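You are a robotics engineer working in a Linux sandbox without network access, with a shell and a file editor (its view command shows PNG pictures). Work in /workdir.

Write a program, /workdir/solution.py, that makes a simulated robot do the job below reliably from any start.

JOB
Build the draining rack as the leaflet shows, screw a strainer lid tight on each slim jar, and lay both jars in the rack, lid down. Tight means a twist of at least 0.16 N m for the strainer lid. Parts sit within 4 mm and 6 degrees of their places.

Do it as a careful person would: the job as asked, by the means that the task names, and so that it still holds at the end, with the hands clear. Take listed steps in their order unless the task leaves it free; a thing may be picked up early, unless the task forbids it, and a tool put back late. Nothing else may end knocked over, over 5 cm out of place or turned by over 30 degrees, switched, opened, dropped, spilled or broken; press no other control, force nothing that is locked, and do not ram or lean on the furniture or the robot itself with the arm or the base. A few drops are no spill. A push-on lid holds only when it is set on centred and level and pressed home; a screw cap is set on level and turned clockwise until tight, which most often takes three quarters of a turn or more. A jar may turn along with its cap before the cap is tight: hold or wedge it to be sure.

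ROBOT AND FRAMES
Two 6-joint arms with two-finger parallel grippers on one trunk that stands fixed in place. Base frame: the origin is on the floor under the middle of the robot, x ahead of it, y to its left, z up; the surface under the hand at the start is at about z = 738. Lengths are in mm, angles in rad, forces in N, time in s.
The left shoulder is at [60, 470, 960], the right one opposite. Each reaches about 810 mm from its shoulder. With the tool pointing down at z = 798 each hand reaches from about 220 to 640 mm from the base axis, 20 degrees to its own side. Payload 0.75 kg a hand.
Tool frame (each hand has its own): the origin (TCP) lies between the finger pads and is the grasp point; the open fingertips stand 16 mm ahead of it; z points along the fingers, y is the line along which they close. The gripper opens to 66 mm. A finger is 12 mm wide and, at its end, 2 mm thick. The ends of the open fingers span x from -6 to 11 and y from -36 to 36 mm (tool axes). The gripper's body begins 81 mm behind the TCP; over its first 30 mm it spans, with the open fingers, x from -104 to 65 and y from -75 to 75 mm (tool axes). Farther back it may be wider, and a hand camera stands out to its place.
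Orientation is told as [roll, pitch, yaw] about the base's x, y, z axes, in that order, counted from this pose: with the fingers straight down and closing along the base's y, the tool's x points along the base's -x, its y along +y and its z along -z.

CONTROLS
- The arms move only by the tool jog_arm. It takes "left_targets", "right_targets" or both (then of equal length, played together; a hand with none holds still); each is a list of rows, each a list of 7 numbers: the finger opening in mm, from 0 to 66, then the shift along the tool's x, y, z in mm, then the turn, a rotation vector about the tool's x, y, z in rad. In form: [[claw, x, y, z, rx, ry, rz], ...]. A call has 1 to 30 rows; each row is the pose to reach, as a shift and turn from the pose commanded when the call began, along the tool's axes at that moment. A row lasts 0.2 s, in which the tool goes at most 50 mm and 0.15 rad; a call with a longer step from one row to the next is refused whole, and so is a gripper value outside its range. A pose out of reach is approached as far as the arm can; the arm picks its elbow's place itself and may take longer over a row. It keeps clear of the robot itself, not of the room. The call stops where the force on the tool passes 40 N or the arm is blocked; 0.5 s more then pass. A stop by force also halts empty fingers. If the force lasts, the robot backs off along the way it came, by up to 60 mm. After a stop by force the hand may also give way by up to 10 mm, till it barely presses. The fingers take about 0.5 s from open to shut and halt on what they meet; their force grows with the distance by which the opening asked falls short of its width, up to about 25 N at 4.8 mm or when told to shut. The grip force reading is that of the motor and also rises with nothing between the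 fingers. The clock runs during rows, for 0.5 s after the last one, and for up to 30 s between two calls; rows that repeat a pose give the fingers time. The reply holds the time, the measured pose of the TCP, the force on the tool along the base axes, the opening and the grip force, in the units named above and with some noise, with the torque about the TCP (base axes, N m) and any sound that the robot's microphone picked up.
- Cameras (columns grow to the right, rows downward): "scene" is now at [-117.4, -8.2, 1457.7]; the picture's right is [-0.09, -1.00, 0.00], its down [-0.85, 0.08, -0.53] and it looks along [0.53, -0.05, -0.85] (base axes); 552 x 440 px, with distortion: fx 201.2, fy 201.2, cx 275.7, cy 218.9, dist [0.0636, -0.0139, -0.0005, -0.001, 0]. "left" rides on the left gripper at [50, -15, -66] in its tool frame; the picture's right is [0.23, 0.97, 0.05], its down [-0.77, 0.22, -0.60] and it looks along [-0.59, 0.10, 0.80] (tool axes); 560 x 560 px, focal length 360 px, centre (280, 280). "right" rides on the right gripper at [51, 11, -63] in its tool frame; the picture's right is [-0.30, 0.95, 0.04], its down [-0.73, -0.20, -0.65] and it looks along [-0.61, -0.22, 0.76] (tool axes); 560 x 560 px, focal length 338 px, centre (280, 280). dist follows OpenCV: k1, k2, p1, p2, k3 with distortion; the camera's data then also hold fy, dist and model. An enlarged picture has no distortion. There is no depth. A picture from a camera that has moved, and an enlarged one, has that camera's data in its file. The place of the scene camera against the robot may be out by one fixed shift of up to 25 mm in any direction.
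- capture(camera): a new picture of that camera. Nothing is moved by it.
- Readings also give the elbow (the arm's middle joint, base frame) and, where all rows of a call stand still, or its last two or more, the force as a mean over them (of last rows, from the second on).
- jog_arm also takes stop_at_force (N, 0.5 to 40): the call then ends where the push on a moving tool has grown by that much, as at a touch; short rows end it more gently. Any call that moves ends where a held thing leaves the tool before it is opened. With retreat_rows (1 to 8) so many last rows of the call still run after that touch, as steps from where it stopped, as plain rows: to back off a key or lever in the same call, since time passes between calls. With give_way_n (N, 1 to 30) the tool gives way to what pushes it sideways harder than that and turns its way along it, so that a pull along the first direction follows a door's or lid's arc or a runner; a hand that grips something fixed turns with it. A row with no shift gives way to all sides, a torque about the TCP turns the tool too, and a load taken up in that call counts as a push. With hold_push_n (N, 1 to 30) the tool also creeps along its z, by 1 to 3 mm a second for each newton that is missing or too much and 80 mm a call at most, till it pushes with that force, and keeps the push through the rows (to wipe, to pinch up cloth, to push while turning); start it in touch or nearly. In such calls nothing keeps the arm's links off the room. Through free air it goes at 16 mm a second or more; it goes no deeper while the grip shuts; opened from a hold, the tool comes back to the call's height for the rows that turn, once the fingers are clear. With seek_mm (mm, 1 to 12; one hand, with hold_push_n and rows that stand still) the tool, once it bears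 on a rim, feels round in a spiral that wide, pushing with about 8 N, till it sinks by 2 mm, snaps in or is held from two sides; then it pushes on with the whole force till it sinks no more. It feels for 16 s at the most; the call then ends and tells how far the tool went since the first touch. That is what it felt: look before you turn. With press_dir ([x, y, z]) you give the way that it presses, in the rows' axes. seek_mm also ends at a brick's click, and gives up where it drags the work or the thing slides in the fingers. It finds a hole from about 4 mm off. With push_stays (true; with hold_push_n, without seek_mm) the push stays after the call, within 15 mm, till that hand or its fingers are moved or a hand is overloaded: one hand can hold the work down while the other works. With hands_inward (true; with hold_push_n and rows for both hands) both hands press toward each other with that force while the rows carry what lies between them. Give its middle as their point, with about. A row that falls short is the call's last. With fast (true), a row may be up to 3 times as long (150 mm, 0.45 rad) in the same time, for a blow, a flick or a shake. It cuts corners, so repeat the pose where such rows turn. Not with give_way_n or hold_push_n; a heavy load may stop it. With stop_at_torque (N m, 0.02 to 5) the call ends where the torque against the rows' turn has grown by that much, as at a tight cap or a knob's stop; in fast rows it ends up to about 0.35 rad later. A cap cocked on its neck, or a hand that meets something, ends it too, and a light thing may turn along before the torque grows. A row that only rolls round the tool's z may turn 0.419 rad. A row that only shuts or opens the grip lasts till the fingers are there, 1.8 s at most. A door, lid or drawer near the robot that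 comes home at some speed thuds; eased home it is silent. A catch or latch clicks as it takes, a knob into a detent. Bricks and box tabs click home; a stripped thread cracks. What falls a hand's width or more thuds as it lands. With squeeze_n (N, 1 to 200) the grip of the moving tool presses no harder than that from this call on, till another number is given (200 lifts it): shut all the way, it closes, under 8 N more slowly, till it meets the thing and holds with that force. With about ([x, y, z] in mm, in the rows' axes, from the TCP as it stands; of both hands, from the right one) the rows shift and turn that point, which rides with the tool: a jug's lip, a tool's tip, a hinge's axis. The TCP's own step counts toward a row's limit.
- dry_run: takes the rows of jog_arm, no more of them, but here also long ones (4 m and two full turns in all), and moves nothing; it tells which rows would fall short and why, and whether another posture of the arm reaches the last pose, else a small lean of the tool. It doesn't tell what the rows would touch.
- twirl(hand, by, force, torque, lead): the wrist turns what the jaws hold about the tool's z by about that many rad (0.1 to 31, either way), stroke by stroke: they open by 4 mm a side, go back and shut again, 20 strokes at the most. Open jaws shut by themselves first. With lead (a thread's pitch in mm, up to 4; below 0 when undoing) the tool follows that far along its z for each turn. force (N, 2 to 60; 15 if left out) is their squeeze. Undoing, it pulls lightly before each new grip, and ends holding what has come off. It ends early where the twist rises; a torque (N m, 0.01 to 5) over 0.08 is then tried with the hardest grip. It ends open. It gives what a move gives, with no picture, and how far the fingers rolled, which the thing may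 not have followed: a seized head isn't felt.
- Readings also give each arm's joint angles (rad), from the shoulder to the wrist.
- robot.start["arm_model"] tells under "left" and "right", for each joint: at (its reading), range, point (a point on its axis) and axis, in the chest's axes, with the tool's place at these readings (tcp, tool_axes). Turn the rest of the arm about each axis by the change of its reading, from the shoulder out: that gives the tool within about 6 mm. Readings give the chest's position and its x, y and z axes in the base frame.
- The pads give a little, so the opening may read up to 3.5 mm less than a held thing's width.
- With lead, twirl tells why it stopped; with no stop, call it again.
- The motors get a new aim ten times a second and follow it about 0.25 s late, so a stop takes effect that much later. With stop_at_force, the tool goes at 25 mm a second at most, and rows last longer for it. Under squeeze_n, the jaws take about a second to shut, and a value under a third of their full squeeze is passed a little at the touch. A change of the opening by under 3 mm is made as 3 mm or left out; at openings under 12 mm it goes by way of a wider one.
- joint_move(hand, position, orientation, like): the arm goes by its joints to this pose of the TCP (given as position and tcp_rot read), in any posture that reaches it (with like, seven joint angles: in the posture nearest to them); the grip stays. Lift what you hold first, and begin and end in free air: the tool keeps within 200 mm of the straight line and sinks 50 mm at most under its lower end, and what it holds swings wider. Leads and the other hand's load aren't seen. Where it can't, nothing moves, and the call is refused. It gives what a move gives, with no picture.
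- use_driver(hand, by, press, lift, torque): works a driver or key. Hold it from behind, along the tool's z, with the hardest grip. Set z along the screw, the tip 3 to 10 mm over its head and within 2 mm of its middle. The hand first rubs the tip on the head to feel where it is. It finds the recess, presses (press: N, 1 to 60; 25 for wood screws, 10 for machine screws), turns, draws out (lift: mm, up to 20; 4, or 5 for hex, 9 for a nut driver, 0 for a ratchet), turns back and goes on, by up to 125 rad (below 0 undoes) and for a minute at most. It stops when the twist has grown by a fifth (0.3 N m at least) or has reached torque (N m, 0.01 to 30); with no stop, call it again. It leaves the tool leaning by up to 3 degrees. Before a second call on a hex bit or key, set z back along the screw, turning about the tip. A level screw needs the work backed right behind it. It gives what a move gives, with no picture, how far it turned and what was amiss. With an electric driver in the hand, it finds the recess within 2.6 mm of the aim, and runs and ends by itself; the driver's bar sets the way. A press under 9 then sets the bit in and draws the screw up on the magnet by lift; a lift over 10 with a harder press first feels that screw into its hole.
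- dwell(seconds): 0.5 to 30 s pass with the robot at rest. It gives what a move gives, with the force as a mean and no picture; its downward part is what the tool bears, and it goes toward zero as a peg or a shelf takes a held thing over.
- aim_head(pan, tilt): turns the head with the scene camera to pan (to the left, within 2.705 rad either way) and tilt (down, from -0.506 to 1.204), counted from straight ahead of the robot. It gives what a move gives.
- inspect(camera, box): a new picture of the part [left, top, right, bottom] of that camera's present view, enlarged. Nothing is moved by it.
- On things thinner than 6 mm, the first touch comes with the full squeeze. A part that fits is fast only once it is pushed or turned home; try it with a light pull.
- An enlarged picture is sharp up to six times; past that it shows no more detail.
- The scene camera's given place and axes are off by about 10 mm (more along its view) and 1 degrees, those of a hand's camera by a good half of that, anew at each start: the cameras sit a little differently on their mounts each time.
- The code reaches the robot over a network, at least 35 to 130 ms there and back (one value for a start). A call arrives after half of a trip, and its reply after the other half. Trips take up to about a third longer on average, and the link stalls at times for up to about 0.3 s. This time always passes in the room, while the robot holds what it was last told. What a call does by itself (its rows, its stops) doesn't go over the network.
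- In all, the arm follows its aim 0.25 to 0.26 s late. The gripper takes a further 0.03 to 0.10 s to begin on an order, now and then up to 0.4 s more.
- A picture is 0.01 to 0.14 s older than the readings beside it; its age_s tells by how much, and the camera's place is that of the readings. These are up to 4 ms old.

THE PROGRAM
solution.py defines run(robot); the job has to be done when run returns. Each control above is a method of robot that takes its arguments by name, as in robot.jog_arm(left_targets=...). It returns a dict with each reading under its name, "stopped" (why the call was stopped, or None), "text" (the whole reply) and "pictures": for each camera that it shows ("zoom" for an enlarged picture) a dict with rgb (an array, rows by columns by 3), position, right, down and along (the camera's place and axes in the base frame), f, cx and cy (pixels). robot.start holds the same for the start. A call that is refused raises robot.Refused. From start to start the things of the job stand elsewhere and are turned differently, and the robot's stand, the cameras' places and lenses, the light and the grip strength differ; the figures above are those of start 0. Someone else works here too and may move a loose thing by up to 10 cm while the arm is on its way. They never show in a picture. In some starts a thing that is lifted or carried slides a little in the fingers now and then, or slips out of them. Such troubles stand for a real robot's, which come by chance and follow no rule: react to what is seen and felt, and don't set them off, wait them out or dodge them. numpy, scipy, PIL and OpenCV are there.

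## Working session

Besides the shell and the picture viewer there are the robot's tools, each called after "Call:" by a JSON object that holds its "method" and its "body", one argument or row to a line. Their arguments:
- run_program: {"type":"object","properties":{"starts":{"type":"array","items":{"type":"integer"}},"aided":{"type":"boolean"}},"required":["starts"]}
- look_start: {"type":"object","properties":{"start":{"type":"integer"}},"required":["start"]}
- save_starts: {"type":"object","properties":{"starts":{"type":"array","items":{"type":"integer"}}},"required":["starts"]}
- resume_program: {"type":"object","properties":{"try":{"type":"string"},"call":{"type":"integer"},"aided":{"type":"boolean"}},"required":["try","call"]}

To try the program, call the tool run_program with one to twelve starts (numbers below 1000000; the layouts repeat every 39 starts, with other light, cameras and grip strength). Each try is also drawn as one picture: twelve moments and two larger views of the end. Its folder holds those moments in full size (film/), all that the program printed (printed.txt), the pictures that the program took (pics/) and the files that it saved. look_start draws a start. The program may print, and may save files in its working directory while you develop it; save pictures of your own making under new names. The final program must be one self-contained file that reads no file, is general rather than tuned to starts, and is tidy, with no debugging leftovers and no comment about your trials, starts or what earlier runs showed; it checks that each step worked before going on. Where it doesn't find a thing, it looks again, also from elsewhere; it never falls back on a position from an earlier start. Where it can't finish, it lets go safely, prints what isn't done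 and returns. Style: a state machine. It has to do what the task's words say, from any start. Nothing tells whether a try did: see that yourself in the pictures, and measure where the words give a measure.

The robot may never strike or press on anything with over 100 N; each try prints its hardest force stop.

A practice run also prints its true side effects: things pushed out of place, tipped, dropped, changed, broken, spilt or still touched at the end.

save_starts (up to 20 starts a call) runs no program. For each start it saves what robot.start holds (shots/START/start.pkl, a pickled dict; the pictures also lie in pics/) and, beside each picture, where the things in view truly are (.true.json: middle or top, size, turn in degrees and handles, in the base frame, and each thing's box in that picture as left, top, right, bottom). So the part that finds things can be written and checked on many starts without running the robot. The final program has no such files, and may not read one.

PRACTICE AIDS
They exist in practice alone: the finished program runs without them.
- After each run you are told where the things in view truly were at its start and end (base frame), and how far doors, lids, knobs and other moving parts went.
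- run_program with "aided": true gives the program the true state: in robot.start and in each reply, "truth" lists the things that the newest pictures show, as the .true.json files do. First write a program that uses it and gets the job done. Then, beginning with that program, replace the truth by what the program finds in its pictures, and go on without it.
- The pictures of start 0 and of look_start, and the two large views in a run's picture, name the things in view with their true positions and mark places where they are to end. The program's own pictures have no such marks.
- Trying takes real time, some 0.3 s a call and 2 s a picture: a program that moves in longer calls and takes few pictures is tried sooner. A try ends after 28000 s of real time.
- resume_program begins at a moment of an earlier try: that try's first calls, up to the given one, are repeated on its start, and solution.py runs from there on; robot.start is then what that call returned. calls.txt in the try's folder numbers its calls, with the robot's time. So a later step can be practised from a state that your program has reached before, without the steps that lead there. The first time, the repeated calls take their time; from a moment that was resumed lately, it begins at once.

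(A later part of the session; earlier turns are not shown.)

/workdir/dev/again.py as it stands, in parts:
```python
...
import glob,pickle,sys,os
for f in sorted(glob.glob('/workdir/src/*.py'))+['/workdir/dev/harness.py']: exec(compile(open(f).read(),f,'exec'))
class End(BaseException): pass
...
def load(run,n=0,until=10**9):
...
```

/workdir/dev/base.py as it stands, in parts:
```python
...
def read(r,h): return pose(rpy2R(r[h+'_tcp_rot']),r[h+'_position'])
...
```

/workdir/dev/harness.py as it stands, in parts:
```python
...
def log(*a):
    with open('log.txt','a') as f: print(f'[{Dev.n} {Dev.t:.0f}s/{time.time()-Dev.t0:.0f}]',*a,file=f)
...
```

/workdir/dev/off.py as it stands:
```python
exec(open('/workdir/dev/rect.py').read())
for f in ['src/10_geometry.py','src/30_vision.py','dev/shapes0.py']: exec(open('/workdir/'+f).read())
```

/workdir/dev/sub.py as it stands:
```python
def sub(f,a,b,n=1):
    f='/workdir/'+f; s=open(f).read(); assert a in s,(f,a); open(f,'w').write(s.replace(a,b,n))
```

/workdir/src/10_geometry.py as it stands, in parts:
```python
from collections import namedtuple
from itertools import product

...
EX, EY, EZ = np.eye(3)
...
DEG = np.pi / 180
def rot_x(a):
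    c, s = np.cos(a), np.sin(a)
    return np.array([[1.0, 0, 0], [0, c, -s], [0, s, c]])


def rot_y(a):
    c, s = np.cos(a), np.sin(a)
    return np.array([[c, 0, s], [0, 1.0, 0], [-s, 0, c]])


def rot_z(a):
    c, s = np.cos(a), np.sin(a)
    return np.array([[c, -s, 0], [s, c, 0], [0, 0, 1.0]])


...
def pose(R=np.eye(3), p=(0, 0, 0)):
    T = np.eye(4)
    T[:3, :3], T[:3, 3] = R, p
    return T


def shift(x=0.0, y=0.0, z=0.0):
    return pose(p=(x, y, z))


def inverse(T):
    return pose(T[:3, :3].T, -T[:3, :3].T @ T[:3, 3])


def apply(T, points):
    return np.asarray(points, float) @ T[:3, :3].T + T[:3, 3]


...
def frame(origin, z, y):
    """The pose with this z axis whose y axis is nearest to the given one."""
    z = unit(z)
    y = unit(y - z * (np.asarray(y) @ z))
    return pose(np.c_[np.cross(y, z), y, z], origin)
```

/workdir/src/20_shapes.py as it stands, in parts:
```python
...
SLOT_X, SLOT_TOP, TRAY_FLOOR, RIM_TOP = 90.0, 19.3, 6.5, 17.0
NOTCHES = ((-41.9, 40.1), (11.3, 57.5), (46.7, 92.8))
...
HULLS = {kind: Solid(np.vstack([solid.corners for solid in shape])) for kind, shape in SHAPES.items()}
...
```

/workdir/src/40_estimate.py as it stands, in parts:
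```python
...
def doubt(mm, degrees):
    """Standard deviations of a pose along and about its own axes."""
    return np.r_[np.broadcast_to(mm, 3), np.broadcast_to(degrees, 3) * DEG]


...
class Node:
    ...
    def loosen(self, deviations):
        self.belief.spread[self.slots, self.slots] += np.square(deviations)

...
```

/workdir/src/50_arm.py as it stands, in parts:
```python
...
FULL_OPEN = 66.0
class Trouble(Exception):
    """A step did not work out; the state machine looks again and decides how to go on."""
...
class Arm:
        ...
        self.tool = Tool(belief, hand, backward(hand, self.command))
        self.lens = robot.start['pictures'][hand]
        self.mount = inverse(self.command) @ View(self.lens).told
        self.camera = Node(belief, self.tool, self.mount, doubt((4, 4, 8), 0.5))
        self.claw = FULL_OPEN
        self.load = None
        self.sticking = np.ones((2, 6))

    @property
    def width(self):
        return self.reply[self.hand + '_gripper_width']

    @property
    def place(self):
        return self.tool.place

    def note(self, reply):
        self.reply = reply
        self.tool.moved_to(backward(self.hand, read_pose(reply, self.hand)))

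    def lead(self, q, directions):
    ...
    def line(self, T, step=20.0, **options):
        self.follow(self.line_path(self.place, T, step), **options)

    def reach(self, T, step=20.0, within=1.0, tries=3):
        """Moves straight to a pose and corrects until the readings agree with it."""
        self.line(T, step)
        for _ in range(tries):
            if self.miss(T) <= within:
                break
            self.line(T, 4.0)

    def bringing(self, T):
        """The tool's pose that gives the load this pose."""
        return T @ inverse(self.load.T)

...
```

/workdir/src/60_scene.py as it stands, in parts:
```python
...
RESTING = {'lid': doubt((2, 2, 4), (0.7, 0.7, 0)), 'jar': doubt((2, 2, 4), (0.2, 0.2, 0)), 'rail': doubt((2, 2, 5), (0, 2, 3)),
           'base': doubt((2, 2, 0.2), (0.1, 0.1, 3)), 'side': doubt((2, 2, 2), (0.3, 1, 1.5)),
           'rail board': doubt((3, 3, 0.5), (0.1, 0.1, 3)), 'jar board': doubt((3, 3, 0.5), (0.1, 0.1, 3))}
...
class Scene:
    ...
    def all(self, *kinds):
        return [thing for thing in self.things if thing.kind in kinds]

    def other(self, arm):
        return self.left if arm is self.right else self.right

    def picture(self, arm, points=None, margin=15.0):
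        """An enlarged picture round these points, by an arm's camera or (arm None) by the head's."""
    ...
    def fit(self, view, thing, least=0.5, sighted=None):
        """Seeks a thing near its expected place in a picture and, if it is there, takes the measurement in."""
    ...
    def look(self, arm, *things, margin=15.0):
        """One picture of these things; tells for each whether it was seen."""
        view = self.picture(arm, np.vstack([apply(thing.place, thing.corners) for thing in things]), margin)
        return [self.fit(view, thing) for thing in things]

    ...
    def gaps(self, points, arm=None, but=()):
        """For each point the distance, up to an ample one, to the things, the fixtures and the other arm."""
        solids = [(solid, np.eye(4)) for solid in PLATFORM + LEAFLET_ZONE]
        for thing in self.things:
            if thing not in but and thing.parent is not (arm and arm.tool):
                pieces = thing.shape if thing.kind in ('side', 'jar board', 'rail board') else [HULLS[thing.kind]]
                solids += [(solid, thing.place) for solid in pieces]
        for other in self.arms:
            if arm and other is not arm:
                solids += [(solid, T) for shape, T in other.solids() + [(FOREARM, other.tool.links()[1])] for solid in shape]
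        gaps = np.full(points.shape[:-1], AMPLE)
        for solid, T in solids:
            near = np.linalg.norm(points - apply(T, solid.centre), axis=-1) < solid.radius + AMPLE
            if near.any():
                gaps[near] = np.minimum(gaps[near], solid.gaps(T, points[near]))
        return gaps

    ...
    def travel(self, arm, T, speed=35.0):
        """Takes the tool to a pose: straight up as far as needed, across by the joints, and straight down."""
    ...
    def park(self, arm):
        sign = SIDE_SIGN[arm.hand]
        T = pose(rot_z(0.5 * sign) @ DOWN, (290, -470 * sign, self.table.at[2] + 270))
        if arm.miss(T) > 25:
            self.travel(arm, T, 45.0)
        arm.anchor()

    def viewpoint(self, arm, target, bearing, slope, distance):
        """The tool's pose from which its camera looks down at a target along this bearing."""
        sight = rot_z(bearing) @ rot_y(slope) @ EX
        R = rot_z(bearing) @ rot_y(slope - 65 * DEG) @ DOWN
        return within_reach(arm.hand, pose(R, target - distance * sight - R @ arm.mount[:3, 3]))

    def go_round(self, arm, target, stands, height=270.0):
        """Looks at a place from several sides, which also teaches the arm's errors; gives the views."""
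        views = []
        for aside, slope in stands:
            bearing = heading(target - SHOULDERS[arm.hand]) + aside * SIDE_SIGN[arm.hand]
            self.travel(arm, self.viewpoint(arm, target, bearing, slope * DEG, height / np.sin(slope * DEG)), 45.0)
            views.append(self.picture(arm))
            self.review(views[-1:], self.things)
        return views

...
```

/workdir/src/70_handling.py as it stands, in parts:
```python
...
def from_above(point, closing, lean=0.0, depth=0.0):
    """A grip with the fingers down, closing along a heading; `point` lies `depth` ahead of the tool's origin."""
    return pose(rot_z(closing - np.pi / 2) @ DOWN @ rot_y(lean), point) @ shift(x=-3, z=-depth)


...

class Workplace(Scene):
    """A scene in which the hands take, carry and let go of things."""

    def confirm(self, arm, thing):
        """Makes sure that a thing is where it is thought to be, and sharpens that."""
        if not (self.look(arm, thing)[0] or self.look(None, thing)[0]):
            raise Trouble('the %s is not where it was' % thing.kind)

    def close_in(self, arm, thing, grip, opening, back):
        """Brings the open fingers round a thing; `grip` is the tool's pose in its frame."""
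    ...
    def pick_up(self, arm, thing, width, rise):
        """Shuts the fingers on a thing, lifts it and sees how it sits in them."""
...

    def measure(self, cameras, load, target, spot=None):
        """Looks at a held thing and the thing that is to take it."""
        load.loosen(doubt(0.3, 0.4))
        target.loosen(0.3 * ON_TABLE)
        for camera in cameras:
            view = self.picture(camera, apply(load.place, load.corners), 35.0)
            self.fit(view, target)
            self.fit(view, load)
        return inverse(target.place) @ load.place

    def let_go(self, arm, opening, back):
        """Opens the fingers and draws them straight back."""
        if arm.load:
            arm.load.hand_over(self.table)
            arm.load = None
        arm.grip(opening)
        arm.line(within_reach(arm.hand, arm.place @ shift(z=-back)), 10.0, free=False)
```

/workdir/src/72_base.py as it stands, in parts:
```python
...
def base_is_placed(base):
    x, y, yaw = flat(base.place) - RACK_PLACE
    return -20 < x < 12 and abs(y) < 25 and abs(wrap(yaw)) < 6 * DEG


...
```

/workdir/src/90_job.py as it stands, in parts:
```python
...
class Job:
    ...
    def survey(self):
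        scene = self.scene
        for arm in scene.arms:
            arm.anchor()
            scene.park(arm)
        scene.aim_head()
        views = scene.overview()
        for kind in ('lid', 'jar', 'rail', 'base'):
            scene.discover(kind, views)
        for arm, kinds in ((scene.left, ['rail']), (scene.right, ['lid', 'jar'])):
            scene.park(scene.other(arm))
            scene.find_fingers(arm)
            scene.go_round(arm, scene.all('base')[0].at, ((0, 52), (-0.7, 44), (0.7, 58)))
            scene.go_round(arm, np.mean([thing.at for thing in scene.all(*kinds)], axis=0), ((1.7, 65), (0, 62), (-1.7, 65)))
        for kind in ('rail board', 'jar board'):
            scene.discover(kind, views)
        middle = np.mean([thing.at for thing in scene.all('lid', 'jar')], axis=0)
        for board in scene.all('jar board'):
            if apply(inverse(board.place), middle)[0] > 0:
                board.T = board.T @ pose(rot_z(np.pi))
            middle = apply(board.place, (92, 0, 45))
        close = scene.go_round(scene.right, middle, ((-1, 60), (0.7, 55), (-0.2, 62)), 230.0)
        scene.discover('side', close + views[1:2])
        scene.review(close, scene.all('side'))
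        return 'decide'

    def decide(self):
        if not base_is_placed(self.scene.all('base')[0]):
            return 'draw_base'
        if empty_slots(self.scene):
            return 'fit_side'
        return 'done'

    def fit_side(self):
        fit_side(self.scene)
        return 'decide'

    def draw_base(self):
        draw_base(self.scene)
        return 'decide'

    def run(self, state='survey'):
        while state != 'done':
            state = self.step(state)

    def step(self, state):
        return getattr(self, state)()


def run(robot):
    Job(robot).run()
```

Call:
{"method": "run_program", "body": {
  "starts": [8,5],
  "aided": true
}}

```text
start 8: the program ran to its end; ended at 310 s after 225 calls; force stops 0; side effects: none; picture: runs/014_start8/film.png
truly, at the start (base frame, mm): rack base middle [517.0, -23.0, 742.0], turned -99.0 degrees; rack rail middle [517.0, 237.0, 759.0], turned -1.0 degrees; rack rail middle [572.0, 236.0, 759.0], turned -1.0 degrees; rack rail middle [627.0, 236.0, 759.0], turned -1.0 degrees; rack side middle [577.0, -389.0, 792.0], turned 94.0 degrees; slim jar middle [606.0, -200.0, 794.0], turned -138.0 degrees; rack side middle [571.0, -421.0, 792.0], turned 91.0 degrees; slim jar middle [629.0, -307.0, 794.0], turned 150.0 degrees; strainer lid middle [506.0, -221.0, 748.0], turned 78.0 degrees; strainer lid middle [518.0, -331.0, 748.0], turned 152.0 degrees; jar board middle [570.0, -306.0, 743.0], turned -89.0 degrees
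truly, at the end (base frame, mm): rack base middle [301.0, -49.0, 742.0], turned 90.0 degrees; rack rail middle [517.0, 237.0, 759.0], turned -1.0 degrees; rack rail middle [572.0, 236.0, 759.0], turned -1.0 degrees; rack rail middle [627.0, 236.0, 759.0], turned -1.0 degrees; rack side middle [295.0, -137.0, 790.0], turned 90.0 degrees; slim jar middle [606.0, -200.0, 794.0], turned -138.0 degrees; rack side middle [296.0, 41.0, 790.0], turned 90.0 degrees; slim jar middle [629.0, -307.0, 794.0], turned 150.0 degrees; strainer lid middle [506.0, -221.0, 748.0], turned 78.0 degrees; rail board middle [571.0, 236.0, 746.0], turned -91.0 degrees

start 5: the program ran to its end; ended at 342 s after 249 calls; force stops 0; side effects: none; picture: runs/014_start5/film.png
truly, at the start (base frame, mm): rack base middle [558.0, -7.0, 751.0], turned -102.0 degrees; rack rail middle [452.0, 274.0, 768.0], turned -16.0 degrees; rack rail middle [505.0, 259.0, 768.0], turned -3.0 degrees; rack rail middle [558.0, 244.0, 768.0], turned -16.0 degrees; rack side middle [565.0, -386.0, 801.0], turned 108.0 degrees; slim jar middle [550.0, -212.0, 803.0], turned -149.0 degrees; rack side middle [569.0, -415.0, 801.0], turned 103.0 degrees; slim jar middle [596.0, -285.0, 803.0], turned -124.0 degrees; strainer lid middle [464.0, -224.0, 757.0], turned 46.0 degrees; strainer lid middle [490.0, -302.0, 757.0], turned 91.0 degrees; jar board middle [543.0, -303.0, 752.0], turned -77.0 degrees; rail board middle [504.0, 259.0, 755.0], turned -106.0 degrees
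truly, at the end (base frame, mm): rack base middle [285.0, -60.0, 751.0], turned 93.0 degrees; rack rail middle [452.0, 274.0, 768.0], turned -16.0 degrees; rack rail middle [505.0, 259.0, 768.0], turned -3.0 degrees; rack rail middle [558.0, 244.0, 768.0], turned -16.0 degrees; rack side middle [273.0, 27.0, 799.0], turned 93.0 degrees; slim jar middle [550.0, -212.0, 803.0], turned -149.0 degrees; rack side middle [284.0, -150.0, 799.0], turned 93.0 degrees; slim jar middle [596.0, -285.0, 803.0], turned -124.0 degrees; strainer lid middle [464.0, -224.0, 757.0], turned 46.0 degrees; rail board middle [504.0, 259.0, 755.0], turned -106.0 degrees
EXC ne 1386, in fit_side
    score, side, grip = max(options, key=lambda option: option[0])
                        ~~~^^^^^^^^^^^^^^^^^^^^^^^^^^^^^^^^^^^^^^^
ValueError: max() iterable argument is empty
```

```bash
cd /workdir && grep -hE "GO|grip|held|final|TEXT|STATE [fd][ir]" runs/014_start8/log.txt runs/014_start5/log.txt | cut -c1-210; grep -h "scene base" runs/014_start8/log.txt | head -14
```

```text
[43 94s/86] STATE draw_base
[87 153s/154] STATE draw_base
[110 186s/190] STATE fit_side
[110 186s/190] grip 3.2 [  0.    -3.    58.   127.28 127.28   0.  ]
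[123 204s/208] held [-1.03  0.24  0.8   0.06 -0.39 -0.08] 4.1
[130 220s/226] GO (24.8, 8, 7) corners [ 1.82 55.64 26.27] [  1.55 -71.33  42.42] rot [-7.25  0.16 -0.13] slip [-0.16 -0.15  0.34 -0.06  0.25 -0.16] F [1.2, 0.8, 1.1]
[134 222s/230] GO (19.8, 8, 7) corners [ 1.   55.13 20.47] [  0.84 -71.9   36.23] rot [-7.07  0.04 -0.07] slip [ 0.01  0.04 -0.07  0.01  0.03 -0.  ] F [0.2, 1.9, 1.0]
[138 224s/233] GO (15.8, 8, 7) corners [ 1.23 55.6  16.86] [  1.34 -71.45  32.45] rot [-7.    0.11  0.04] slip [-0.   -0.04  0.12 -0.06 -0.01  0.05] F [1.2, 0.8, 2.0]
[142 227s/238] GO (7.800000000000001, 8, 7) corners [ 0.02 55.34  8.66] [  0.77 -71.72  24.09] rot [-6.92  0.1   0.33] slip [-0.02 -0.12 -0.04 -0.04  0.04  0.22] F [0.3, 1.3, 2.5]
[146 230s/242] GO (1, 2, 7) corners [ 0.22 60.67  2.1 ] [  0.52 -66.43  17.29] rot [-6.82  0.11  0.13] slip [-0.08  0.21 -0.18 -0.04 -0.1   0.03] F [1.7, 0.7, 2.5]
[150 233s/248] GO (1, 1, 3) corners [-0.28 63.61  0.78] [ -0.85 -64.21   7.6 ] rot [-3.06 -0.26 -0.25] slip [-0.01  0.52 -0.26  0.41  0.07 -0.23] F [-3.6, -3.6, 0.3]
[154 236s/254] GO (0, 0, 0) corners [-0.29 64.4  -0.  ] [ -1.06 -63.6    0.41] rot [-0.19 -0.03 -0.34] slip [-0.    0.05 -0.16  0.03 -0.03 -0.16] F [-1.6, -2.8, 1.5]
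[158 238s/258] GO (0, 0, 0) corners [-0.15 64.13 -1.13] [ -0.97 -63.87  -1.05] rot [-0.03 -0.44 -0.36] slip [-0.07  0.11 -0.04  0.52  0.12 -0.05] F [-0.6, -1.5, 5.1]
[162 240s/262] GO (0, 0, 0) corners [-0.26 64.11 -0.4 ] [ -0.92 -63.89   0.1 ] rot [-0.22  0.14 -0.3 ] slip [-0.12  0.06 -0.07 -0.12  0.26 -0.17] F [-2.4, -4.4, -0.3]
[167 245s/268] final [-0.01 -0.46 -0.37 -0.    2.61 -0.18]
[167 245s/268] STATE fit_side
[168 250s/271] grip 4.0 [  0.    22.    62.   127.28 127.28   0.  ]
[181 267s/288] held [-0.73  0.25  1.13  0.04  0.18 -0.33] 4.1
[188 282s/305] GO (24.8, 8, 7) corners [ 0.07 55.37 26.17] [  0.99 -71.77  41.  ] rot [-6.65 -0.1   0.42] slip [-0.06 -0.07 -0.35 -0.1  -0.24  0.09] F [0.6, 0.9, 1.9]
[192 285s/309] GO (19.8, 8, 7) corners [-0.7  56.69 19.02] [ -1.4  -70.44  33.96] rot [-6.7  -0.01 -0.32] slip [ 0.01  0.07 -0.19  0.1   0.   -0.1 ] F [0.0, 0.0, 0.9]
[196 287s/313] GO (15.8, 8, 7) corners [ 2.5  54.43 16.8 ] [  2.74 -72.54  32.96] rot [-7.25 -0.45  0.14] slip [ 0.07  0.14 -0.12 -0.11  0.08 -0.08] F [-1.9, -3.5, -0.1]
[200 290s/318] GO (7.800000000000001, 8, 7) corners [ 1.47 56.03 12.22] [  2.02 -71.38  24.49] rot [-5.5  -0.57  0.27] slip [ 1.2  -0.1   0.26  0.13 -1.58  0.34] F [2.5, 3.2, 5.6]
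[204 293s/324] GO (1, 2, 7) corners [-0.02 59.41  1.68] [ -0.54 -67.67  17.  ] rot [-6.88 -0.19 -0.22] slip [-0.05  0.01 -0.   -0.01 -0.05 -0.03] F [1.1, 2.7, 1.7]
[208 296s/330] GO (1, 1, 3) corners [-0.34 60.01  1.4 ] [ -0.92 -67.78   8.6 ] rot [-3.23 -0.21 -0.25] slip [-0.01 -0.    0.01  0.   -0.01 -0.  ] F [-2.6, -8.5, 1.4]
[212 299s/337] GO (0, 0, 0) corners [-0.23 63.78  3.89] [ -1.29 -64.13  -0.87] rot [ 2.13 -0.1  -0.48] slip [ 0.16  0.03  0.55 -0.08 -2.03 -0.34] F [-3.4, -8.4, 0.9]
[216 302s/342] GO (0, 0, 0) corners [-0.74 64.08 -1.17] [ -1.57 -63.91   0.62] rot [-0.8   0.17 -0.37] slip [-0.63  0.39 -0.11  0.01  1.29 -0.19] F [4.1, 9.4, 0.3]
[220 304s/346] GO (0, 0, 0) corners [-0.52 64.36  0.44] [ -1.25 -63.64   0.52] rot [-0.04  0.18 -0.33] slip [-0.06 -0.09  0.12 -0.01  0.06 -0.17] F [-4.3, -8.4, 0.0]
[225 310s/354] final [-0.45 -0.29 -0.05 -0.01  0.47  0.24]
[43 94s/87] STATE draw_base
[75 138s/140] STATE draw_base
[105 179s/182] STATE draw_base
[134 217s/224] STATE fit_side
[134 217s/224] grip 3.2 [  0.    -3.    58.   127.28 127.28   0.  ]
[147 236s/241] held [ 0.37  0.11  0.2  -0.06  0.15 -0.1 ] 4.2
[154 252s/261] GO (24.8, 8, 7) corners [ 0.51 54.75 24.79] [  0.89 -72.04  42.33] rot [-7.88 -0.02  0.17] slip [ 0.3  -0.21  0.24 -0.09  0.53  0.04] F [-0.1, 1.8, 2.4]
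[158 254s/265] GO (19.8, 8, 7) corners [-0.4  55.73 20.11] [  0.16 -71.21  36.53] rot [-7.37 -0.1   0.26] slip [ 0.13  0.02  0.06  0.06  0.21 -0.01] F [-0.4, 0.0, 2.5]
[162 256s/269] GO (15.8, 8, 7) corners [ 0.44 55.49 15.69] [  1.11 -71.47  31.99] rot [-7.32 -0.23  0.32] slip [ 0.   -0.2  -0.06  0.18 -0.    0.12] F [-2.9, -3.8, 0.7]
[166 258s/273] GO (7.800000000000001, 8, 7) corners [ 0.4  56.41  8.21] [  0.56 -70.65  23.74] rot [-6.97 -0.56  0.11] slip [-0.05 -0.07  0.02  0.2  -0.12 -0.08] F [-0.1, 1.0, 1.9]
[170 261s/279] GO (1, 2, 7) corners [ 0.16 61.57  1.95] [  0.84 -65.45  17.72] rot [-7.07 -0.25  0.32] slip [-0.03 -0.01  0.02 -0.01  0.03  0.15] F [0.6, -0.3, -0.2]
[174 265s/285] GO (1, 1, 3) corners [ 0.27 63.68  1.91] [  0.75 -64.11   9.14] rot [-3.24 -0.23  0.22] slip [ 0.01  0.04  0.14  0.16  0.03 -0.01] F [-3.2, -3.5, -0.6]
[178 268s/292] GO (0, 0, 0) corners [ 0.26 64.43  1.51] [  0.73 -63.57   1.59] rot [-0.03 -0.21  0.21] slip [-0.02  0.01  0.1   0.02  0.03  0.08] F [-2.5, -2.3, 1.0]
[182 270s/296] GO (0, 0, 0) corners [ 0.15 64.41  0.18] [  0.7  -63.59   0.85] rot [-0.3  -0.35  0.25] slip [-0.19  0.06 -0.02  0.18  0.35  0.12] F [-0.5, -1.0, 7.3]
[186 272s/300] GO (0, 0, 0) corners [ 0.2  64.09  0.91] [  0.61 -63.91   1.17] rot [-0.12 -0.02  0.18] slip [-0.01  0.03 -0.03 -0.02  0.12 -0.04] F [-2.8, -2.4, 0.0]
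[191 277s/306] final [-0.07  0.    0.01  0.2  -0.33 -0.23]
[191 277s/306] STATE fit_side
[192 282s/309] grip 4.0 [  0.    22.    62.   127.28 127.28   0.  ]
[204 298s/324] held [ 0.11  0.28 -0.37 -0.01  0.27 -0.37] 3.8
[211 313s/341] GO (24.8, 8, 7) corners [-0.47 55.22 25.06] [  0.37 -71.82  40.67] rot [-7.    0.27  0.36] slip [ 0.08 -0.15  0.   -0.13 -0.05 -0.03] F [-0.7, 1.4, 0.8]
[215 315s/345] GO (19.8, 8, 7) corners [ 0.06 56.08 18.94] [ -0.6  -70.95  34.66] rot [-7.06 -0.19 -0.28] slip [ 0.08  0.12 -0.11  0.11  0.12 -0.2 ] F [0.0, 1.3, 1.8]
[219 317s/348] GO (15.8, 8, 7) corners [ 0.08 56.06 15.6 ] [ -0.3  -70.98  31.22] rot [-7.01  0.09 -0.18] slip [-0.03  0.1   0.05 -0.09 -0.01 -0.09] F [-2.6, -8.5, 0.8]
[223 320s/353] GO (7.800000000000001, 8, 7) corners [-0.3  57.65  5.06] [  0.35 -69.54  19.49] rot [-6.47 -0.13  0.3 ] slip [ 0.01  0.05 -0.38  0.23 -0.28  0.07] F [0.8, 3.0, 0.7]
[227 323s/358] GO (1, 2, 7) corners [ 0.35 60.22  2.98] [ -0.51 -66.93  17.68] rot [-6.6  -0.12 -0.38] slip [-0.03  0.04 -0.11 -0.08 -0.08 -0.07] F [-0.2, -0.7, 1.2]
[231 326s/364] GO (1, 1, 3) corners [-0.21 63.55  0.24] [ -1.07 -64.27   7.07] rot [-3.06  0.18 -0.39] slip [-0.07  0.05  0.16 -0.09  0.05 -0.11] F [-2.8, -7.5, 0.5]
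[235 329s/369] GO (0, 0, 0) corners [-0.25 64.22 -0.56] [ -1.05 -63.78  -0.15] rot [-0.18  0.07 -0.36] slip [ 0.04  0.01  0.12 -0.02  0.09 -0.06] F [-2.8, -7.7, -0.1]
[239 331s/373] GO (0, 0, 0) corners [-0.4  64.2  -1.04] [ -1.07 -63.8   -1.08] rot [ 0.02  0.52 -0.3 ] slip [ 0.05 -0.02 -0.03 -0.24  0.07  0.01] F [-3.4, -5.7, 10.1]
[243 333s/376] GO (0, 0, 0) corners [ 0.19 64.22 -1.05] [ -0.82 -63.77  -1.04] rot [-0.    0.35 -0.45] slip [-0.05 -0.11 -0.05 -0.08  0.1  -0.01] F [4.1, 8.0, -2.4]
[248 338s/382] final [-0.58  0.61 -0.65  0.14 -2.36  0.47]
[248 338s/382] STATE fit_side
    score, side, grip = max(options, key=lambda option: option[0])
[10 12s/17]   match scene base n=341 q=0.81 s=0.7 [ 0.04 -0.96  0.8  -0.24  0.13 -0.08]
[59 124s/111]   match scene base n=344 q=0.95 s=0.8 [ 0.32  0.21  0.55 -0.16 -0.05 -0.38]
[62 127s/116]   match scene base n=342 q=0.95 s=0.6 [-0.49  0.05  0.36 -0.14 -0.04  0.22]
[65 130s/121]   match scene base n=348 q=0.96 s=0.5 [-0.34  0.21  0.37 -0.09 -0.01  0.07]
[68 134s/126]   match scene base n=367 q=0.98 s=0.8 [ 3.94 -0.11  0.13  0.01 -0.07 -0.2 ]
[71 137s/131]   match scene base n=328 q=0.94 s=1.4 [ 6.8  -0.5   0.02 -0.05 -0.02 -0.06]
[74 140s/136]   match scene base n=415 q=0.91 s=1.0 [ 4.88  0.06  0.1  -0.03 -0.02  0.55]
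[77 143s/141]   match scene base n=570 q=0.98 s=2.2 [-3.85  2.4   0.15  0.02 -0.04  5.96]
[80 146s/146]   match scene base n=500 q=0.97 s=2.8 [-1.5  -1.52  0.06 -0.08  0.03  8.42]
[83 149s/150]   match scene base n=527 q=0.97 s=0.4 [ 0.2   0.13 -0.    0.14  0.06 -0.08]
[87 153s/154]   match scene base n=628 q=0.98 s=0.3 [ 0.09  0.11  0.03  0.02  0.01 -0.02]
[97 173s/172]   match scene base n=408 q=0.86 s=0.7 [ 1.4  -2.03 -0.15  0.09 -0.11  0.98]
[100 176s/176]   match scene base n=362 q=0.92 s=0.6 [ 0.34 -0.31  0.26  0.14  0.09  0.74]
[103 178s/181]   match scene base n=485 q=0.92 s=1.1 [ 0.1  -4.25  0.33  0.01  0.09 -1.64]
```

View /workdir/runs/014_start8/film.png

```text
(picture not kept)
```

```bash
cd /workdir && cat > src/74_sides.py <<'EOF'
# ---------------------------------------------------------------- standing the sides in their slots

SIDE_HOLDS = ((25, 46), (32, 58), (0, 42), (38, 72), (38, 82), (-20, 36), (57, 82), (-54, 30))
SLOTS = (-SLOT_X, SLOT_X)
SLOT_DEPTH = SLOT_TOP - TRAY_FLOOR
FOOT = np.array([(0, 64.0, 0), (0, -64.0, 0)])


def foot_offsets(side, base, slot):
    """How far the foot's corners, first the one under the high end, are from their places in a slot."""
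    return apply(inverse(base.place) @ side.place, FOOT) - FOOT - (slot, 0, TRAY_FLOOR)


def outward_lean(side, base, slot):
    return np.arcsin(side.place[:3, 2] @ base.place[:3, 0]) * np.sign(slot)


def slotted(scene):
    """For each slot the side that stands in it, or None."""
    base = scene.base
    return {slot: next((side for side in scene.all('side') if np.abs(foot_offsets(side, base, slot)).max() < 2.8
                        and abs(outward_lean(side, base, slot)) < 5.5 * DEG), None) for slot in SLOTS}


def side_pose(slot, height=0.0, inset=0.0, tilt=0.0, across=0.0):
    """A side's pose on the base, leaning a little inward, by the place of the foot corner under its high end."""
    R = rot_y(-np.sign(slot) * DEG) @ rot_x(-tilt * DEG)
    return pose(R, (slot + across, 64 - inset, TRAY_FLOOR + height)) @ shift(y=-64)


def next_slot(scene):
    return next(slot for slot, side in slotted(scene).items() if not side or side is scene.right.load)


def side_grip(scene, sides, slot):
    """The side, and the grip on it, that leave the fingers most room."""
    arm, options = scene.right, []
    for side, (rank, (y, z)), roll in product(sides, enumerate(SIDE_HOLDS), (0, np.pi)):
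        for lean in (0, -0.2, 0.2):
            grip = from_above((0, y, z), roll, lean, 16)
            if min(arm.room(T @ grip @ shift(z=-70)) for T in (side.place, scene.base.place @ side_pose(slot))) > 0.07:
                room = scene.room(arm, side.place @ grip, 15, [side])
                options.append((min(room, 4) - 0.4 * rank - 0.1 * roll - abs(lean), side, grip))
                break
    return best_of(options, 'the hand does not get at a side')


def take_side(scene):
    scene.park(scene.left)
    loose = [side for side in scene.all('side') if side not in slotted(scene).values()]
    side, grip = side_grip(scene, loose, next_slot(scene))
    scene.close_in(scene.right, side, grip, 15, 70)
    scene.pick_up(scene.right, side, 5, 35)


def slot_side(scene):
    """Lets one foot corner find the slot, slides it to the slot's end and tips the side down."""
    arm, base, side, slot = scene.right, scene.base, scene.right.load, next_slot(scene)

    def move(*place, push=0.0):
        arm.line(arm.bringing(base.place @ side_pose(slot, *place)), 3.0, free=False, push=-push * EZ)
        scene.measure((scene.left, None, arm), side, base)
        return foot_offsets(side, base, slot)

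    scene.travel(arm, arm.bringing(base.place @ side_pose(slot, SLOT_DEPTH + 15, 8, 7)))
    scene.watch(scene.left, apply(base.place, (slot, 0, 45)), -90 * DEG, 40 * DEG)
    scene.measure((scene.left, None, arm), side, base)
    corner = move(SLOT_DEPTH + 4, 8, 7)[0]
    for attempt in range(6):
        corner = move(3, 8, 7, -0.5 * attempt * np.sign(corner[0]))[0]
        if corner[2] < SLOT_DEPTH - 3 and abs(corner[0]) < 2.5:
            break
    else:
        raise Trouble('the side does not find its slot')
    move(0.5, 1, 6)
    feet = move(0, 0, 0, push=3)
    for attempt in range(4):
        if feet[:, 2].max() < 1.8:
            break
        feet = move(0, (1 + attempt) * (1 if feet[0, 2] > feet[1, 2] else -1), 0, push=4)
    if slotted(scene)[slot] is not side:
        raise Trouble('the side does not go down into its slot')
    leave_side(scene, side, slot)


def leave_side(scene, side, slot):
    arm, base = scene.right, scene.base
    for push in (10, 0):
        arm.line(arm.bringing(base.place @ side_pose(slot)), 3.0, free=False, push=-push * EZ)
    scene.let_go(arm, 24, 70)
    side.loosen(doubt(0.5, (0.3, 2, 0.3)))
    scene.measure((scene.left, None, arm), side, base)


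def splayed(scene):
    """The slots whose sides lean outward so far that the rails' end caps would land on them."""
    return [slot for slot, side in slotted(scene).items() if outward_lean(side, scene.base, slot) > 1.3 * DEG]


def right_side(scene):
    slot = splayed(scene)[0]
    scene.park(scene.left)
    side, grip = side_grip(scene, [slotted(scene)[slot]], slot)
    scene.close_in(scene.right, side, grip, 20, 70)
    scene.pick_up(scene.right, side, 5, 0)
    leave_side(scene, side, slot)


EOF
cat > src/76_rails.py <<'EOF'
# ---------------------------------------------------------------- laying the rails into the notches

RAIL_LEANS = np.array([0, -10, 10, -20, 20, -30, 30]) * DEG


def rail_seat(scene, notch):
    """The pose of a rail that lies in this notch of both sides as they stand."""
    y, z = NOTCHES[notch]
    a, b = [apply(side.place, (0, y, z - 0.3)) for side in slotted(scene).values()]
    return frame((a + b) / 2, EZ, np.cross(EZ, b - a))


def rail_offsets(scene, rail, notch):
    """How far the rail's ends are from their places in a notch."""
    ends = np.array([(-SLOT_X, 0, 0), (SLOT_X, 0, 0)])
    found = apply(inverse(rail_seat(scene, notch)) @ rail.place, ends)
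    return found[np.argsort(found[:, 0])] - ends


def notched(scene):
    """For each notch, from the lowest up, the rail that lies in it, or None."""
    return [next((rail for rail in scene.all('rail') if (np.abs(rail_offsets(scene, rail, notch)) < (8, 2.5, 2.2)).all()), None)
            for notch in range(len(NOTCHES))]


def take_rail(scene):
    arm, options = scene.left, []
    scene.park(scene.right)
    loose = [rail for rail in scene.all('rail') if rail not in notched(scene)]
    for rail, lean, roll in product(loose, RAIL_LEANS, (-np.pi / 2, np.pi / 2)):
        level = frame(rail.at, EZ, np.cross(EZ, rail.place[:3, 0]))
        T = level @ pose(rot_x(lean)) @ from_above((0, 0, 0), roll, 0, 6)
        ease = min(arm.room(T), arm.room(T @ shift(z=-55)))
        if ease > 0.07:
            room = scene.room(arm, T, 24, [rail])
            options.append((min(room, 5) + 8 * min(ease, 0.25) - 3 * abs(lean) + 0.2 * T[1, 0], rail, inverse(rail.place) @ T))
    rail, grip = best_of(options, 'the hand does not get at a rail')
    scene.close_in(arm, rail, grip, 24, 55)
    scene.pick_up(arm, rail, 10, 30)


def lay_rail(scene):
    arm, base, rail, options = scene.left, scene.base, scene.left.load, []
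    notch = next(k for k, lying in enumerate(notched(scene)) if lying in (None, rail))
    scene.park(scene.right)
    scene.look(None, base, *scene.all('side'))
    for spin, flip in product(np.arange(0, 360, 8) * DEG, (0, np.pi)):
        lie = pose(rot_z(flip) @ rot_x(spin))
        T = arm.bringing(rail_seat(scene, notch) @ shift(z=25) @ lie)
        if T[2, 2] < -0.8 and arm.room(T) > 0.07:
            options.append((min(scene.room(arm, T), 5) + 20 * min(arm.room(T), 0.25) - 10 * T[2, 2] + 0.2 * T[1, 0], lie))
    lie, = best_of(options, 'the hand does not get at the notches')

    def goal(height, aside=(0, 0)):
        seat = rail_seat(scene, notch)
        centring = np.clip(apply(inverse(seat), base.at)[0], -1.5, 1.5)
        return arm.bringing(seat @ shift(centring + aside[0], aside[1], height) @ lie)

    def measure():
        scene.measure((scene.right, None, arm), rail, base, *scene.all('side'))
        return rail_offsets(scene, rail, notch)

    scene.travel(arm, goal(35))
    scene.watch(scene.right, apply(rail_seat(scene, notch), (-30, 0, 0)), 105 * DEG, 35 * DEG)
    for height in (22, 14):
        measure()
        arm.reach(goal(height), 4.0, tries=2)
    off = measure()
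    for attempt in range(4):
        arm.line(goal(-1.5, -attempt * np.clip(off.mean(axis=0)[:2], -1, 1)), 3.0, free=False)
        off = measure()
        if notched(scene)[notch] is rail:
            break
    else:
        raise Trouble('the rail does not go down into its notches')
    arm.line(goal(-0.5), 3.0, free=False)
    scene.let_go(arm, 22, 50)
    measure()


EOF
cat > /tmp/ed.py <<'EOF'
from sub import sub
f='src/60_scene.py'
sub(f,'''                pieces = thing.shape if thing.kind in ('side', 'jar board', 'rail board') else [HULLS[thing.kind]]
                solids += [(solid, thing.place) for solid in pieces]''','''                solids += zip(thing.shape, repeat(thing.place))''')
sub('src/10_geometry.py','import product','import product, repeat')
sub(f,'''    def other(self''','''    @property
    def base(self):
        return self.all('base')[0]

    def other(self''')
sub(f,'''    def go_round(''','''    def watch(self, arm, target, bearing, slope):
        """Brings an empty hand to where its camera sees the other one's work, as near as is safe."""
        arm.claw = FULL_OPEN
        for distance in range(240, 400, 20):
            T = self.viewpoint(arm, target, bearing, slope, distance)
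            if arm.room(T) > 0 and self.room(arm, T @ shift(z=15), FULL_OPEN) > 28:
                return self.travel(arm, T, 45.0)

    def go_round(''')
f='src/70_handling.py'
s=open('/workdir/'+f).read()
a=s.index("    def measure(");b=s.index("    def let_go")
s=s[:a]+'''    def measure(self, cameras, load, *targets):
        """Looks at a held thing and at the things that are to take it."""
        load.loosen(doubt(0.3, 0.4))
        for target in targets:
            target.loosen(RESTING[target.kind] / 8)
        seen = False
        for camera in cameras:
            view = self.picture(camera, apply(load.place, load.corners), 35.0)
            for target in targets:
                self.fit(view, target)
            seen |= self.fit(view, load)
        if not seen:
            raise Trouble('the %s is not where the hand should have it' % load.kind)

'''+s[b:]
s=s.replace('''class Workplace''','''def best_of(options, complaint):
    """What follows the score in the option with the highest one."""
    if not options:
        raise Trouble(complaint)
    return max(options, key=lambda option: option[0])[1:]


class Workplace''')
open('/workdir/'+f,'w').write(s)
sub('src/72_base.py',"scene.all('base')[0]","scene.base")
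f='src/90_job.py'
s=open('/workdir/'+f).read()
a=s.index("    def decide(");b=s.index("    def run(")
s=s[:a]+'''    def decide(self):
        scene = self.scene
        if scene.right.load:
            return 'slot_side'
        if scene.left.load:
            return 'lay_rail'
        if not any(slotted(scene).values()) and not base_is_placed(scene.base):
            return 'draw_base'
        if not all(slotted(scene).values()):
            return 'take_side'
        if not all(notched(scene)):
            return 'right_side' if splayed(scene) else 'take_rail'
        return 'done'

'''+s[b:]
s=s.replace("""        return getattr(self, state)()""","""        if hasattr(self, state):
            return getattr(self, state)()
        globals()[state](self.scene)
        return 'decide'""")
open('/workdir/'+f,'w').write(s)
s=open('/workdir/dev/harness.py').read()
s+='''
def logged(name,fmt):
    f=globals()[name]
    def g(*a,**k):
        r=f(*a,**k)
        if traceback.extract_stack(limit=2)[0].name in ('move','measure'): log(name.upper(),*fmt(r,*a))
        return r
    globals()[name]=g
logged('foot_offsets',lambda r,*a:(r.ravel(),'lean %.1f'%(outward_lean(*a)/DEG)))
logged('rail_offsets',lambda r,sc,rail,n:(r.ravel(),'in base',apply(inverse(sc.base.place),rail.at),[round(outward_lean(s,sc.base,k)/DEG,1).item() for k,s in slotted(sc).items()]))
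'''
open('/workdir/dev/harness.py','w').write(s)
EOF
./py /tmp/ed.py; cat > res.sh <<'EOF'
#!/bin/bash
# res.sh run call [extra files]
echo "RESUME=('$1',$2)" > /tmp/res.py; shift; shift; /workdir/build.sh dev/harness.py /tmp/res.py "$@"
EOF
chmod +x res.sh; ./res.sh 014_start8 225
```

```text
(no output)
```

Call:
{"method": "resume_program", "body": {
  "try": "014_start8",
  "call": 225,
  "aided": true
}}

```text
start 8: the program ran to its end; ended at 452 s after 112 calls; force stops 0; side effects: none; picture: runs/015_start8/film.png
truly, at the start (base frame, mm): rack base middle [517.0, -23.0, 742.0], turned -99.0 degrees; rack rail middle [517.0, 237.0, 759.0], turned -1.0 degrees; rack rail middle [572.0, 236.0, 759.0], turned -1.0 degrees; rack rail middle [627.0, 236.0, 759.0], turned -1.0 degrees; rack side middle [577.0, -389.0, 792.0], turned 94.0 degrees; slim jar middle [606.0, -200.0, 794.0], turned -138.0 degrees; rack side middle [571.0, -421.0, 792.0], turned 91.0 degrees; slim jar middle [629.0, -307.0, 794.0], turned 150.0 degrees; strainer lid middle [506.0, -221.0, 748.0], turned 78.0 degrees; strainer lid middle [518.0, -331.0, 748.0], turned 152.0 degrees; jar board middle [570.0, -306.0, 743.0], turned -89.0 degrees
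truly, at the end (base frame, mm): rack base middle [301.0, -49.0, 742.0], turned 90.0 degrees; rack rail middle [337.0, -50.0, 779.0], turned 0.0 degrees; rack rail middle [284.0, -49.0, 796.0], turned 0.0 degrees; rack rail middle [249.0, -49.0, 831.0], turned 180.0 degrees; rack side middle [295.0, -137.0, 790.0], turned 90.0 degrees; slim jar middle [606.0, -200.0, 794.0], turned -138.0 degrees; rack side middle [296.0, 41.0, 790.0], turned 90.0 degrees; slim jar middle [629.0, -307.0, 794.0], turned 150.0 degrees; strainer lid middle [506.0, -221.0, 748.0], turned 78.0 degrees; strainer lid middle [518.0, -331.0, 748.0], turned 152.0 degrees; jar board middle [570.0, -306.0, 743.0], turned -89.0 degrees
```

```bash
cd /workdir && R=$(ls -d runs/* | tail -1); echo $R; grep -vE "match|END|decide" $R/log.txt | cut -c1-200; grep -c . $R/log.txt;  grep match $R/log.txt | head -40 | cut -c1-120
```

```text
runs/015_start8
[225 0s/253] STATE take_rail
[236 328s/269] STATE lay_rail
[242 338s/283] RAIL_OFFSETS [-2.35  0.57 34.8  -2.35  0.77 34.69] in base [ -1.44 -41.37  80.94] [-2.4, 0.4]
[246 342s/287] RAIL_OFFSETS [-0.63 -0.09 21.69 -0.63  0.44 21.89] in base [  0.36 -41.8   67.96] [-2.3, 0.3]
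[250 344s/291] RAIL_OFFSETS [-1.21  0.13 14.22 -1.21 -0.27 14.41] in base [ -0.27 -42.1   60.44] [-2.1, 0.3]
[254 347s/297] RAIL_OFFSETS [-1.37 -0.06  0.11 -1.37  0.19  0.35] in base [ -0.93 -41.86  46.32] [-1.6, -0.3]
[260 353s/305] RAIL_OFFSETS [-1.91 -0.31  1.02 -1.92  0.3   0.58] in base [ -1.02 -41.94  46.81] [-1.9, -0.0]
[260 353s/305] STATE take_rail
[274 375s/323] STATE lay_rail
[280 385s/335] RAIL_OFFSETS [-2.89  0.43 39.87 -2.89 -0.53 39.44] in base [ -1.7   10.96 103.02] [-2.0, 0.1]
[286 390s/342] RAIL_OFFSETS [-1.9  -0.51 24.09 -1.9  -0.21 23.71] in base [-0.55 10.61 87.46] [-2.1, 0.2]
[290 393s/346] RAIL_OFFSETS [-1.54 -0.07 14.35 -1.54  0.23 14.14] in base [-0.07 11.02 77.82] [-2.1, 0.2]
[294 397s/352] RAIL_OFFSETS [-1.38  0.25  0.18 -1.38  0.34  0.35] in base [-0.42 11.49 63.72] [-1.7, -0.0]
[300 403s/359] RAIL_OFFSETS [-1.22  0.29  0.08 -1.22  0.47  0.29] in base [ 0.14 11.41 63.48] [-1.9, 0.3]
[300 403s/359] STATE take_rail
[311 422s/373] STATE lay_rail
[317 434s/387] RAIL_OFFSETS [-1.61  0.8  35.18 -1.62  1.19 34.64] in base [  0.5   47.38 133.62] [-2.0, 0.4]
[321 437s/392] RAIL_OFFSETS [-1.67  0.52 21.95 -1.67 -0.29 22.37] in base [  0.36  46.53 120.77] [-2.1, 0.4]
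[327 442s/399] RAIL_OFFSETS [-3.59 -0.91 16.99 -3.59 -0.67 16.58] in base [ -1.6   45.61 115.44] [-2.1, 0.4]
[331 446s/405] RAIL_OFFSETS [-2.29  0.34 -0.19 -2.3  -0.89  1.71] in base [-1.02 46.04 99.4 ] [-1.8, 0.0]
[337 452s/412] RAIL_OFFSETS [-1.95 -0.61  0.09 -1.96 -0.39  1.07] in base [ 0.02 45.8  99.21] [-2.0, 0.3]
244
[228 319s/260]   match left rail n=386 q=0.63 s=1.1 [-0.28 -0.24  0.85 -0.07  0.15 -0.04]
[230 321s/262]   match left rail n=381 q=0.64 s=0.6 [ 0.2  -0.05  0.17 -0.01  0.02  0.  ]
[232 324s/264]   match left rail n=401 q=0.64 s=0.5 [-0.16  0.02  0.19 -0.01  0.03  0.07]
[235 328s/269]   match scene rail n=195 q=0.78 s=0.3 [-0.08  0.37 -0.18 -0.16  0.03  0.11]
[236 328s/269]   match left rail n=187 q=0.57 s=0.6 [ 0.24  0.34 -0.05  0.08 -0.   -0.09]
[237 328s/270]   match scene base n=378 q=0.91 s=0.9 [-0.06  0.12  0.12  0.01  0.01 -0.02]
[237 328s/270]   match scene side n=88 q=0.86 s=0.9 [ 0.11  0.05  0.01  0.03 -0.06 -0.02]
[237 328s/270]   match scene side n=90 q=0.85 s=0.6 [-0.01  0.07 -0.03  0.07 -0.    0.01]
[240 338s/281]   match right base n=519 q=0.84 s=0.6 [-0.01 -1.   -0.26 -0.11 -0.03 -0.09]
[240 338s/281]   match right side n=67 q=0.78 s=2.1 [ 0.83 -0.06 -0.15 -0.01 -0.04 -0.32]
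[240 338s/281]   match right side n=157 q=0.78 s=1.8 [ 0.04  0.71 -0.11  0.03  0.01 -0.04]
[240 338s/281]   match right rail n=213 q=0.82 s=0.8 [-0.74 -0.3   0.69  0.11  0.08  0.17]
[241 338s/282]   match scene base n=217 q=0.79 s=1.4 [ 0.14  0.02  0.01 -0.    0.   -0.13]
[241 338s/282]   match scene side n=66 q=0.82 s=1.8 [-0.18  0.    0.01 -0.02 -0.07  0.23]
[241 338s/282]   match scene side n=69 q=0.73 s=1.8 [ 0.02 -0.11  0.2   0.08 -0.16 -0.02]
[241 338s/282]   match scene rail n=131 q=0.53 s=1.3 [-0.12  0.15 -0.06 -0.02  0.03  0.02]
[242 338s/282]   match left base n=37 q=0.93 s=1.1 [-0.53 -0.02 -0.2   0.03  0.12 -0.05]
[242 338s/282]   match left side n=0 q=0.00 s=0.0 [0. 0. 0. 0. 0. 0.]
[242 338s/283]   match left side n=0 q=0.00 s=0.0 [0. 0. 0. 0. 0. 0.]
[242 338s/283]   match left rail n=172 q=0.47 s=1.0 [ 0.14 -0.04 -0.19 -0.02  0.01 -0.06]
[244 342s/286]   match right base n=597 q=0.81 s=0.5 [-0.11  0.01  0.02  0.01 -0.01  0.01]
[244 342s/286]   match right side n=51 q=0.77 s=1.3 [ 0.26  0.1  -0.18  0.   -0.01 -0.21]
[244 342s/286]   match right side n=141 q=0.78 s=0.9 [ 0.14  0.11 -0.21 -0.03  0.02  0.11]
[244 342s/286]   match right rail n=218 q=0.77 s=0.5 [-0.19 -0.23  0.16 -0.02 -0.02 -0.01]
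[245 342s/287]   match scene base n=235 q=0.80 s=1.2 [ 0.12  0.05  0.    0.    0.   -0.05]
[245 342s/287]   match scene side n=71 q=0.89 s=1.3 [-0.14 -0.02 -0.   -0.02 -0.06  0.15]
[245 342s/287]   match scene side n=70 q=0.75 s=1.6 [ 0.19 -0.06  0.1   0.05 -0.18 -0.1 ]
[245 342s/287]   match scene rail n=124 q=0.59 s=1.1 [-0.1  -0.12  0.12 -0.07  0.03  0.04]
[246 342s/287]   match left base n=43 q=0.99 s=0.6 [-0.21 -0.06  0.04 -0.02  0.04 -0.03]
[246 342s/287]   match left side n=0 q=0.00 s=0.0 [0. 0. 0. 0. 0. 0.]
[246 342s/287]   match left side n=0 q=0.00 s=0.0 [0. 0. 0. 0. 0. 0.]
[246 342s/287]   match left rail n=174 q=0.67 s=1.5 [ 0.21 -0.   -0.41 -0.06  0.02 -0.07]
[248 344s/289]   match right base n=568 q=0.78 s=0.4 [-0.05  0.04 -0.    0.    0.01  0.09]
[248 344s/290]   match right side n=38 q=0.77 s=0.8 [ 0.19  0.05 -0.01 -0.   -0.01 -0.12]
[248 344s/290]   match right side n=129 q=0.79 s=1.0 [-0.    0.   -0.32 -0.01  0.04  0.03]
[248 344s/290]   match right rail n=219 q=0.75 s=0.6 [-0.11 -0.06  0.27 -0.1  -0.02 -0.04]
[249 344s/290]   match scene base n=230 q=0.79 s=0.8 [ 0.04  0.02  0.02 -0.    0.01 -0.05]
[249 344s/290]   match scene side n=69 q=0.85 s=1.1 [-0.09 -0.03  0.   -0.01 -0.05  0.16]
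[249 344s/290]   match scene side n=66 q=0.76 s=1.4 [ 0.11 -0.04  0.13  0.04 -0.16 -0.12]
[249 344s/290]   match scene rail n=126 q=0.71 s=1.3 [ 0.17  0.19 -0.11 -0.01 -0.04 -0.04]
```

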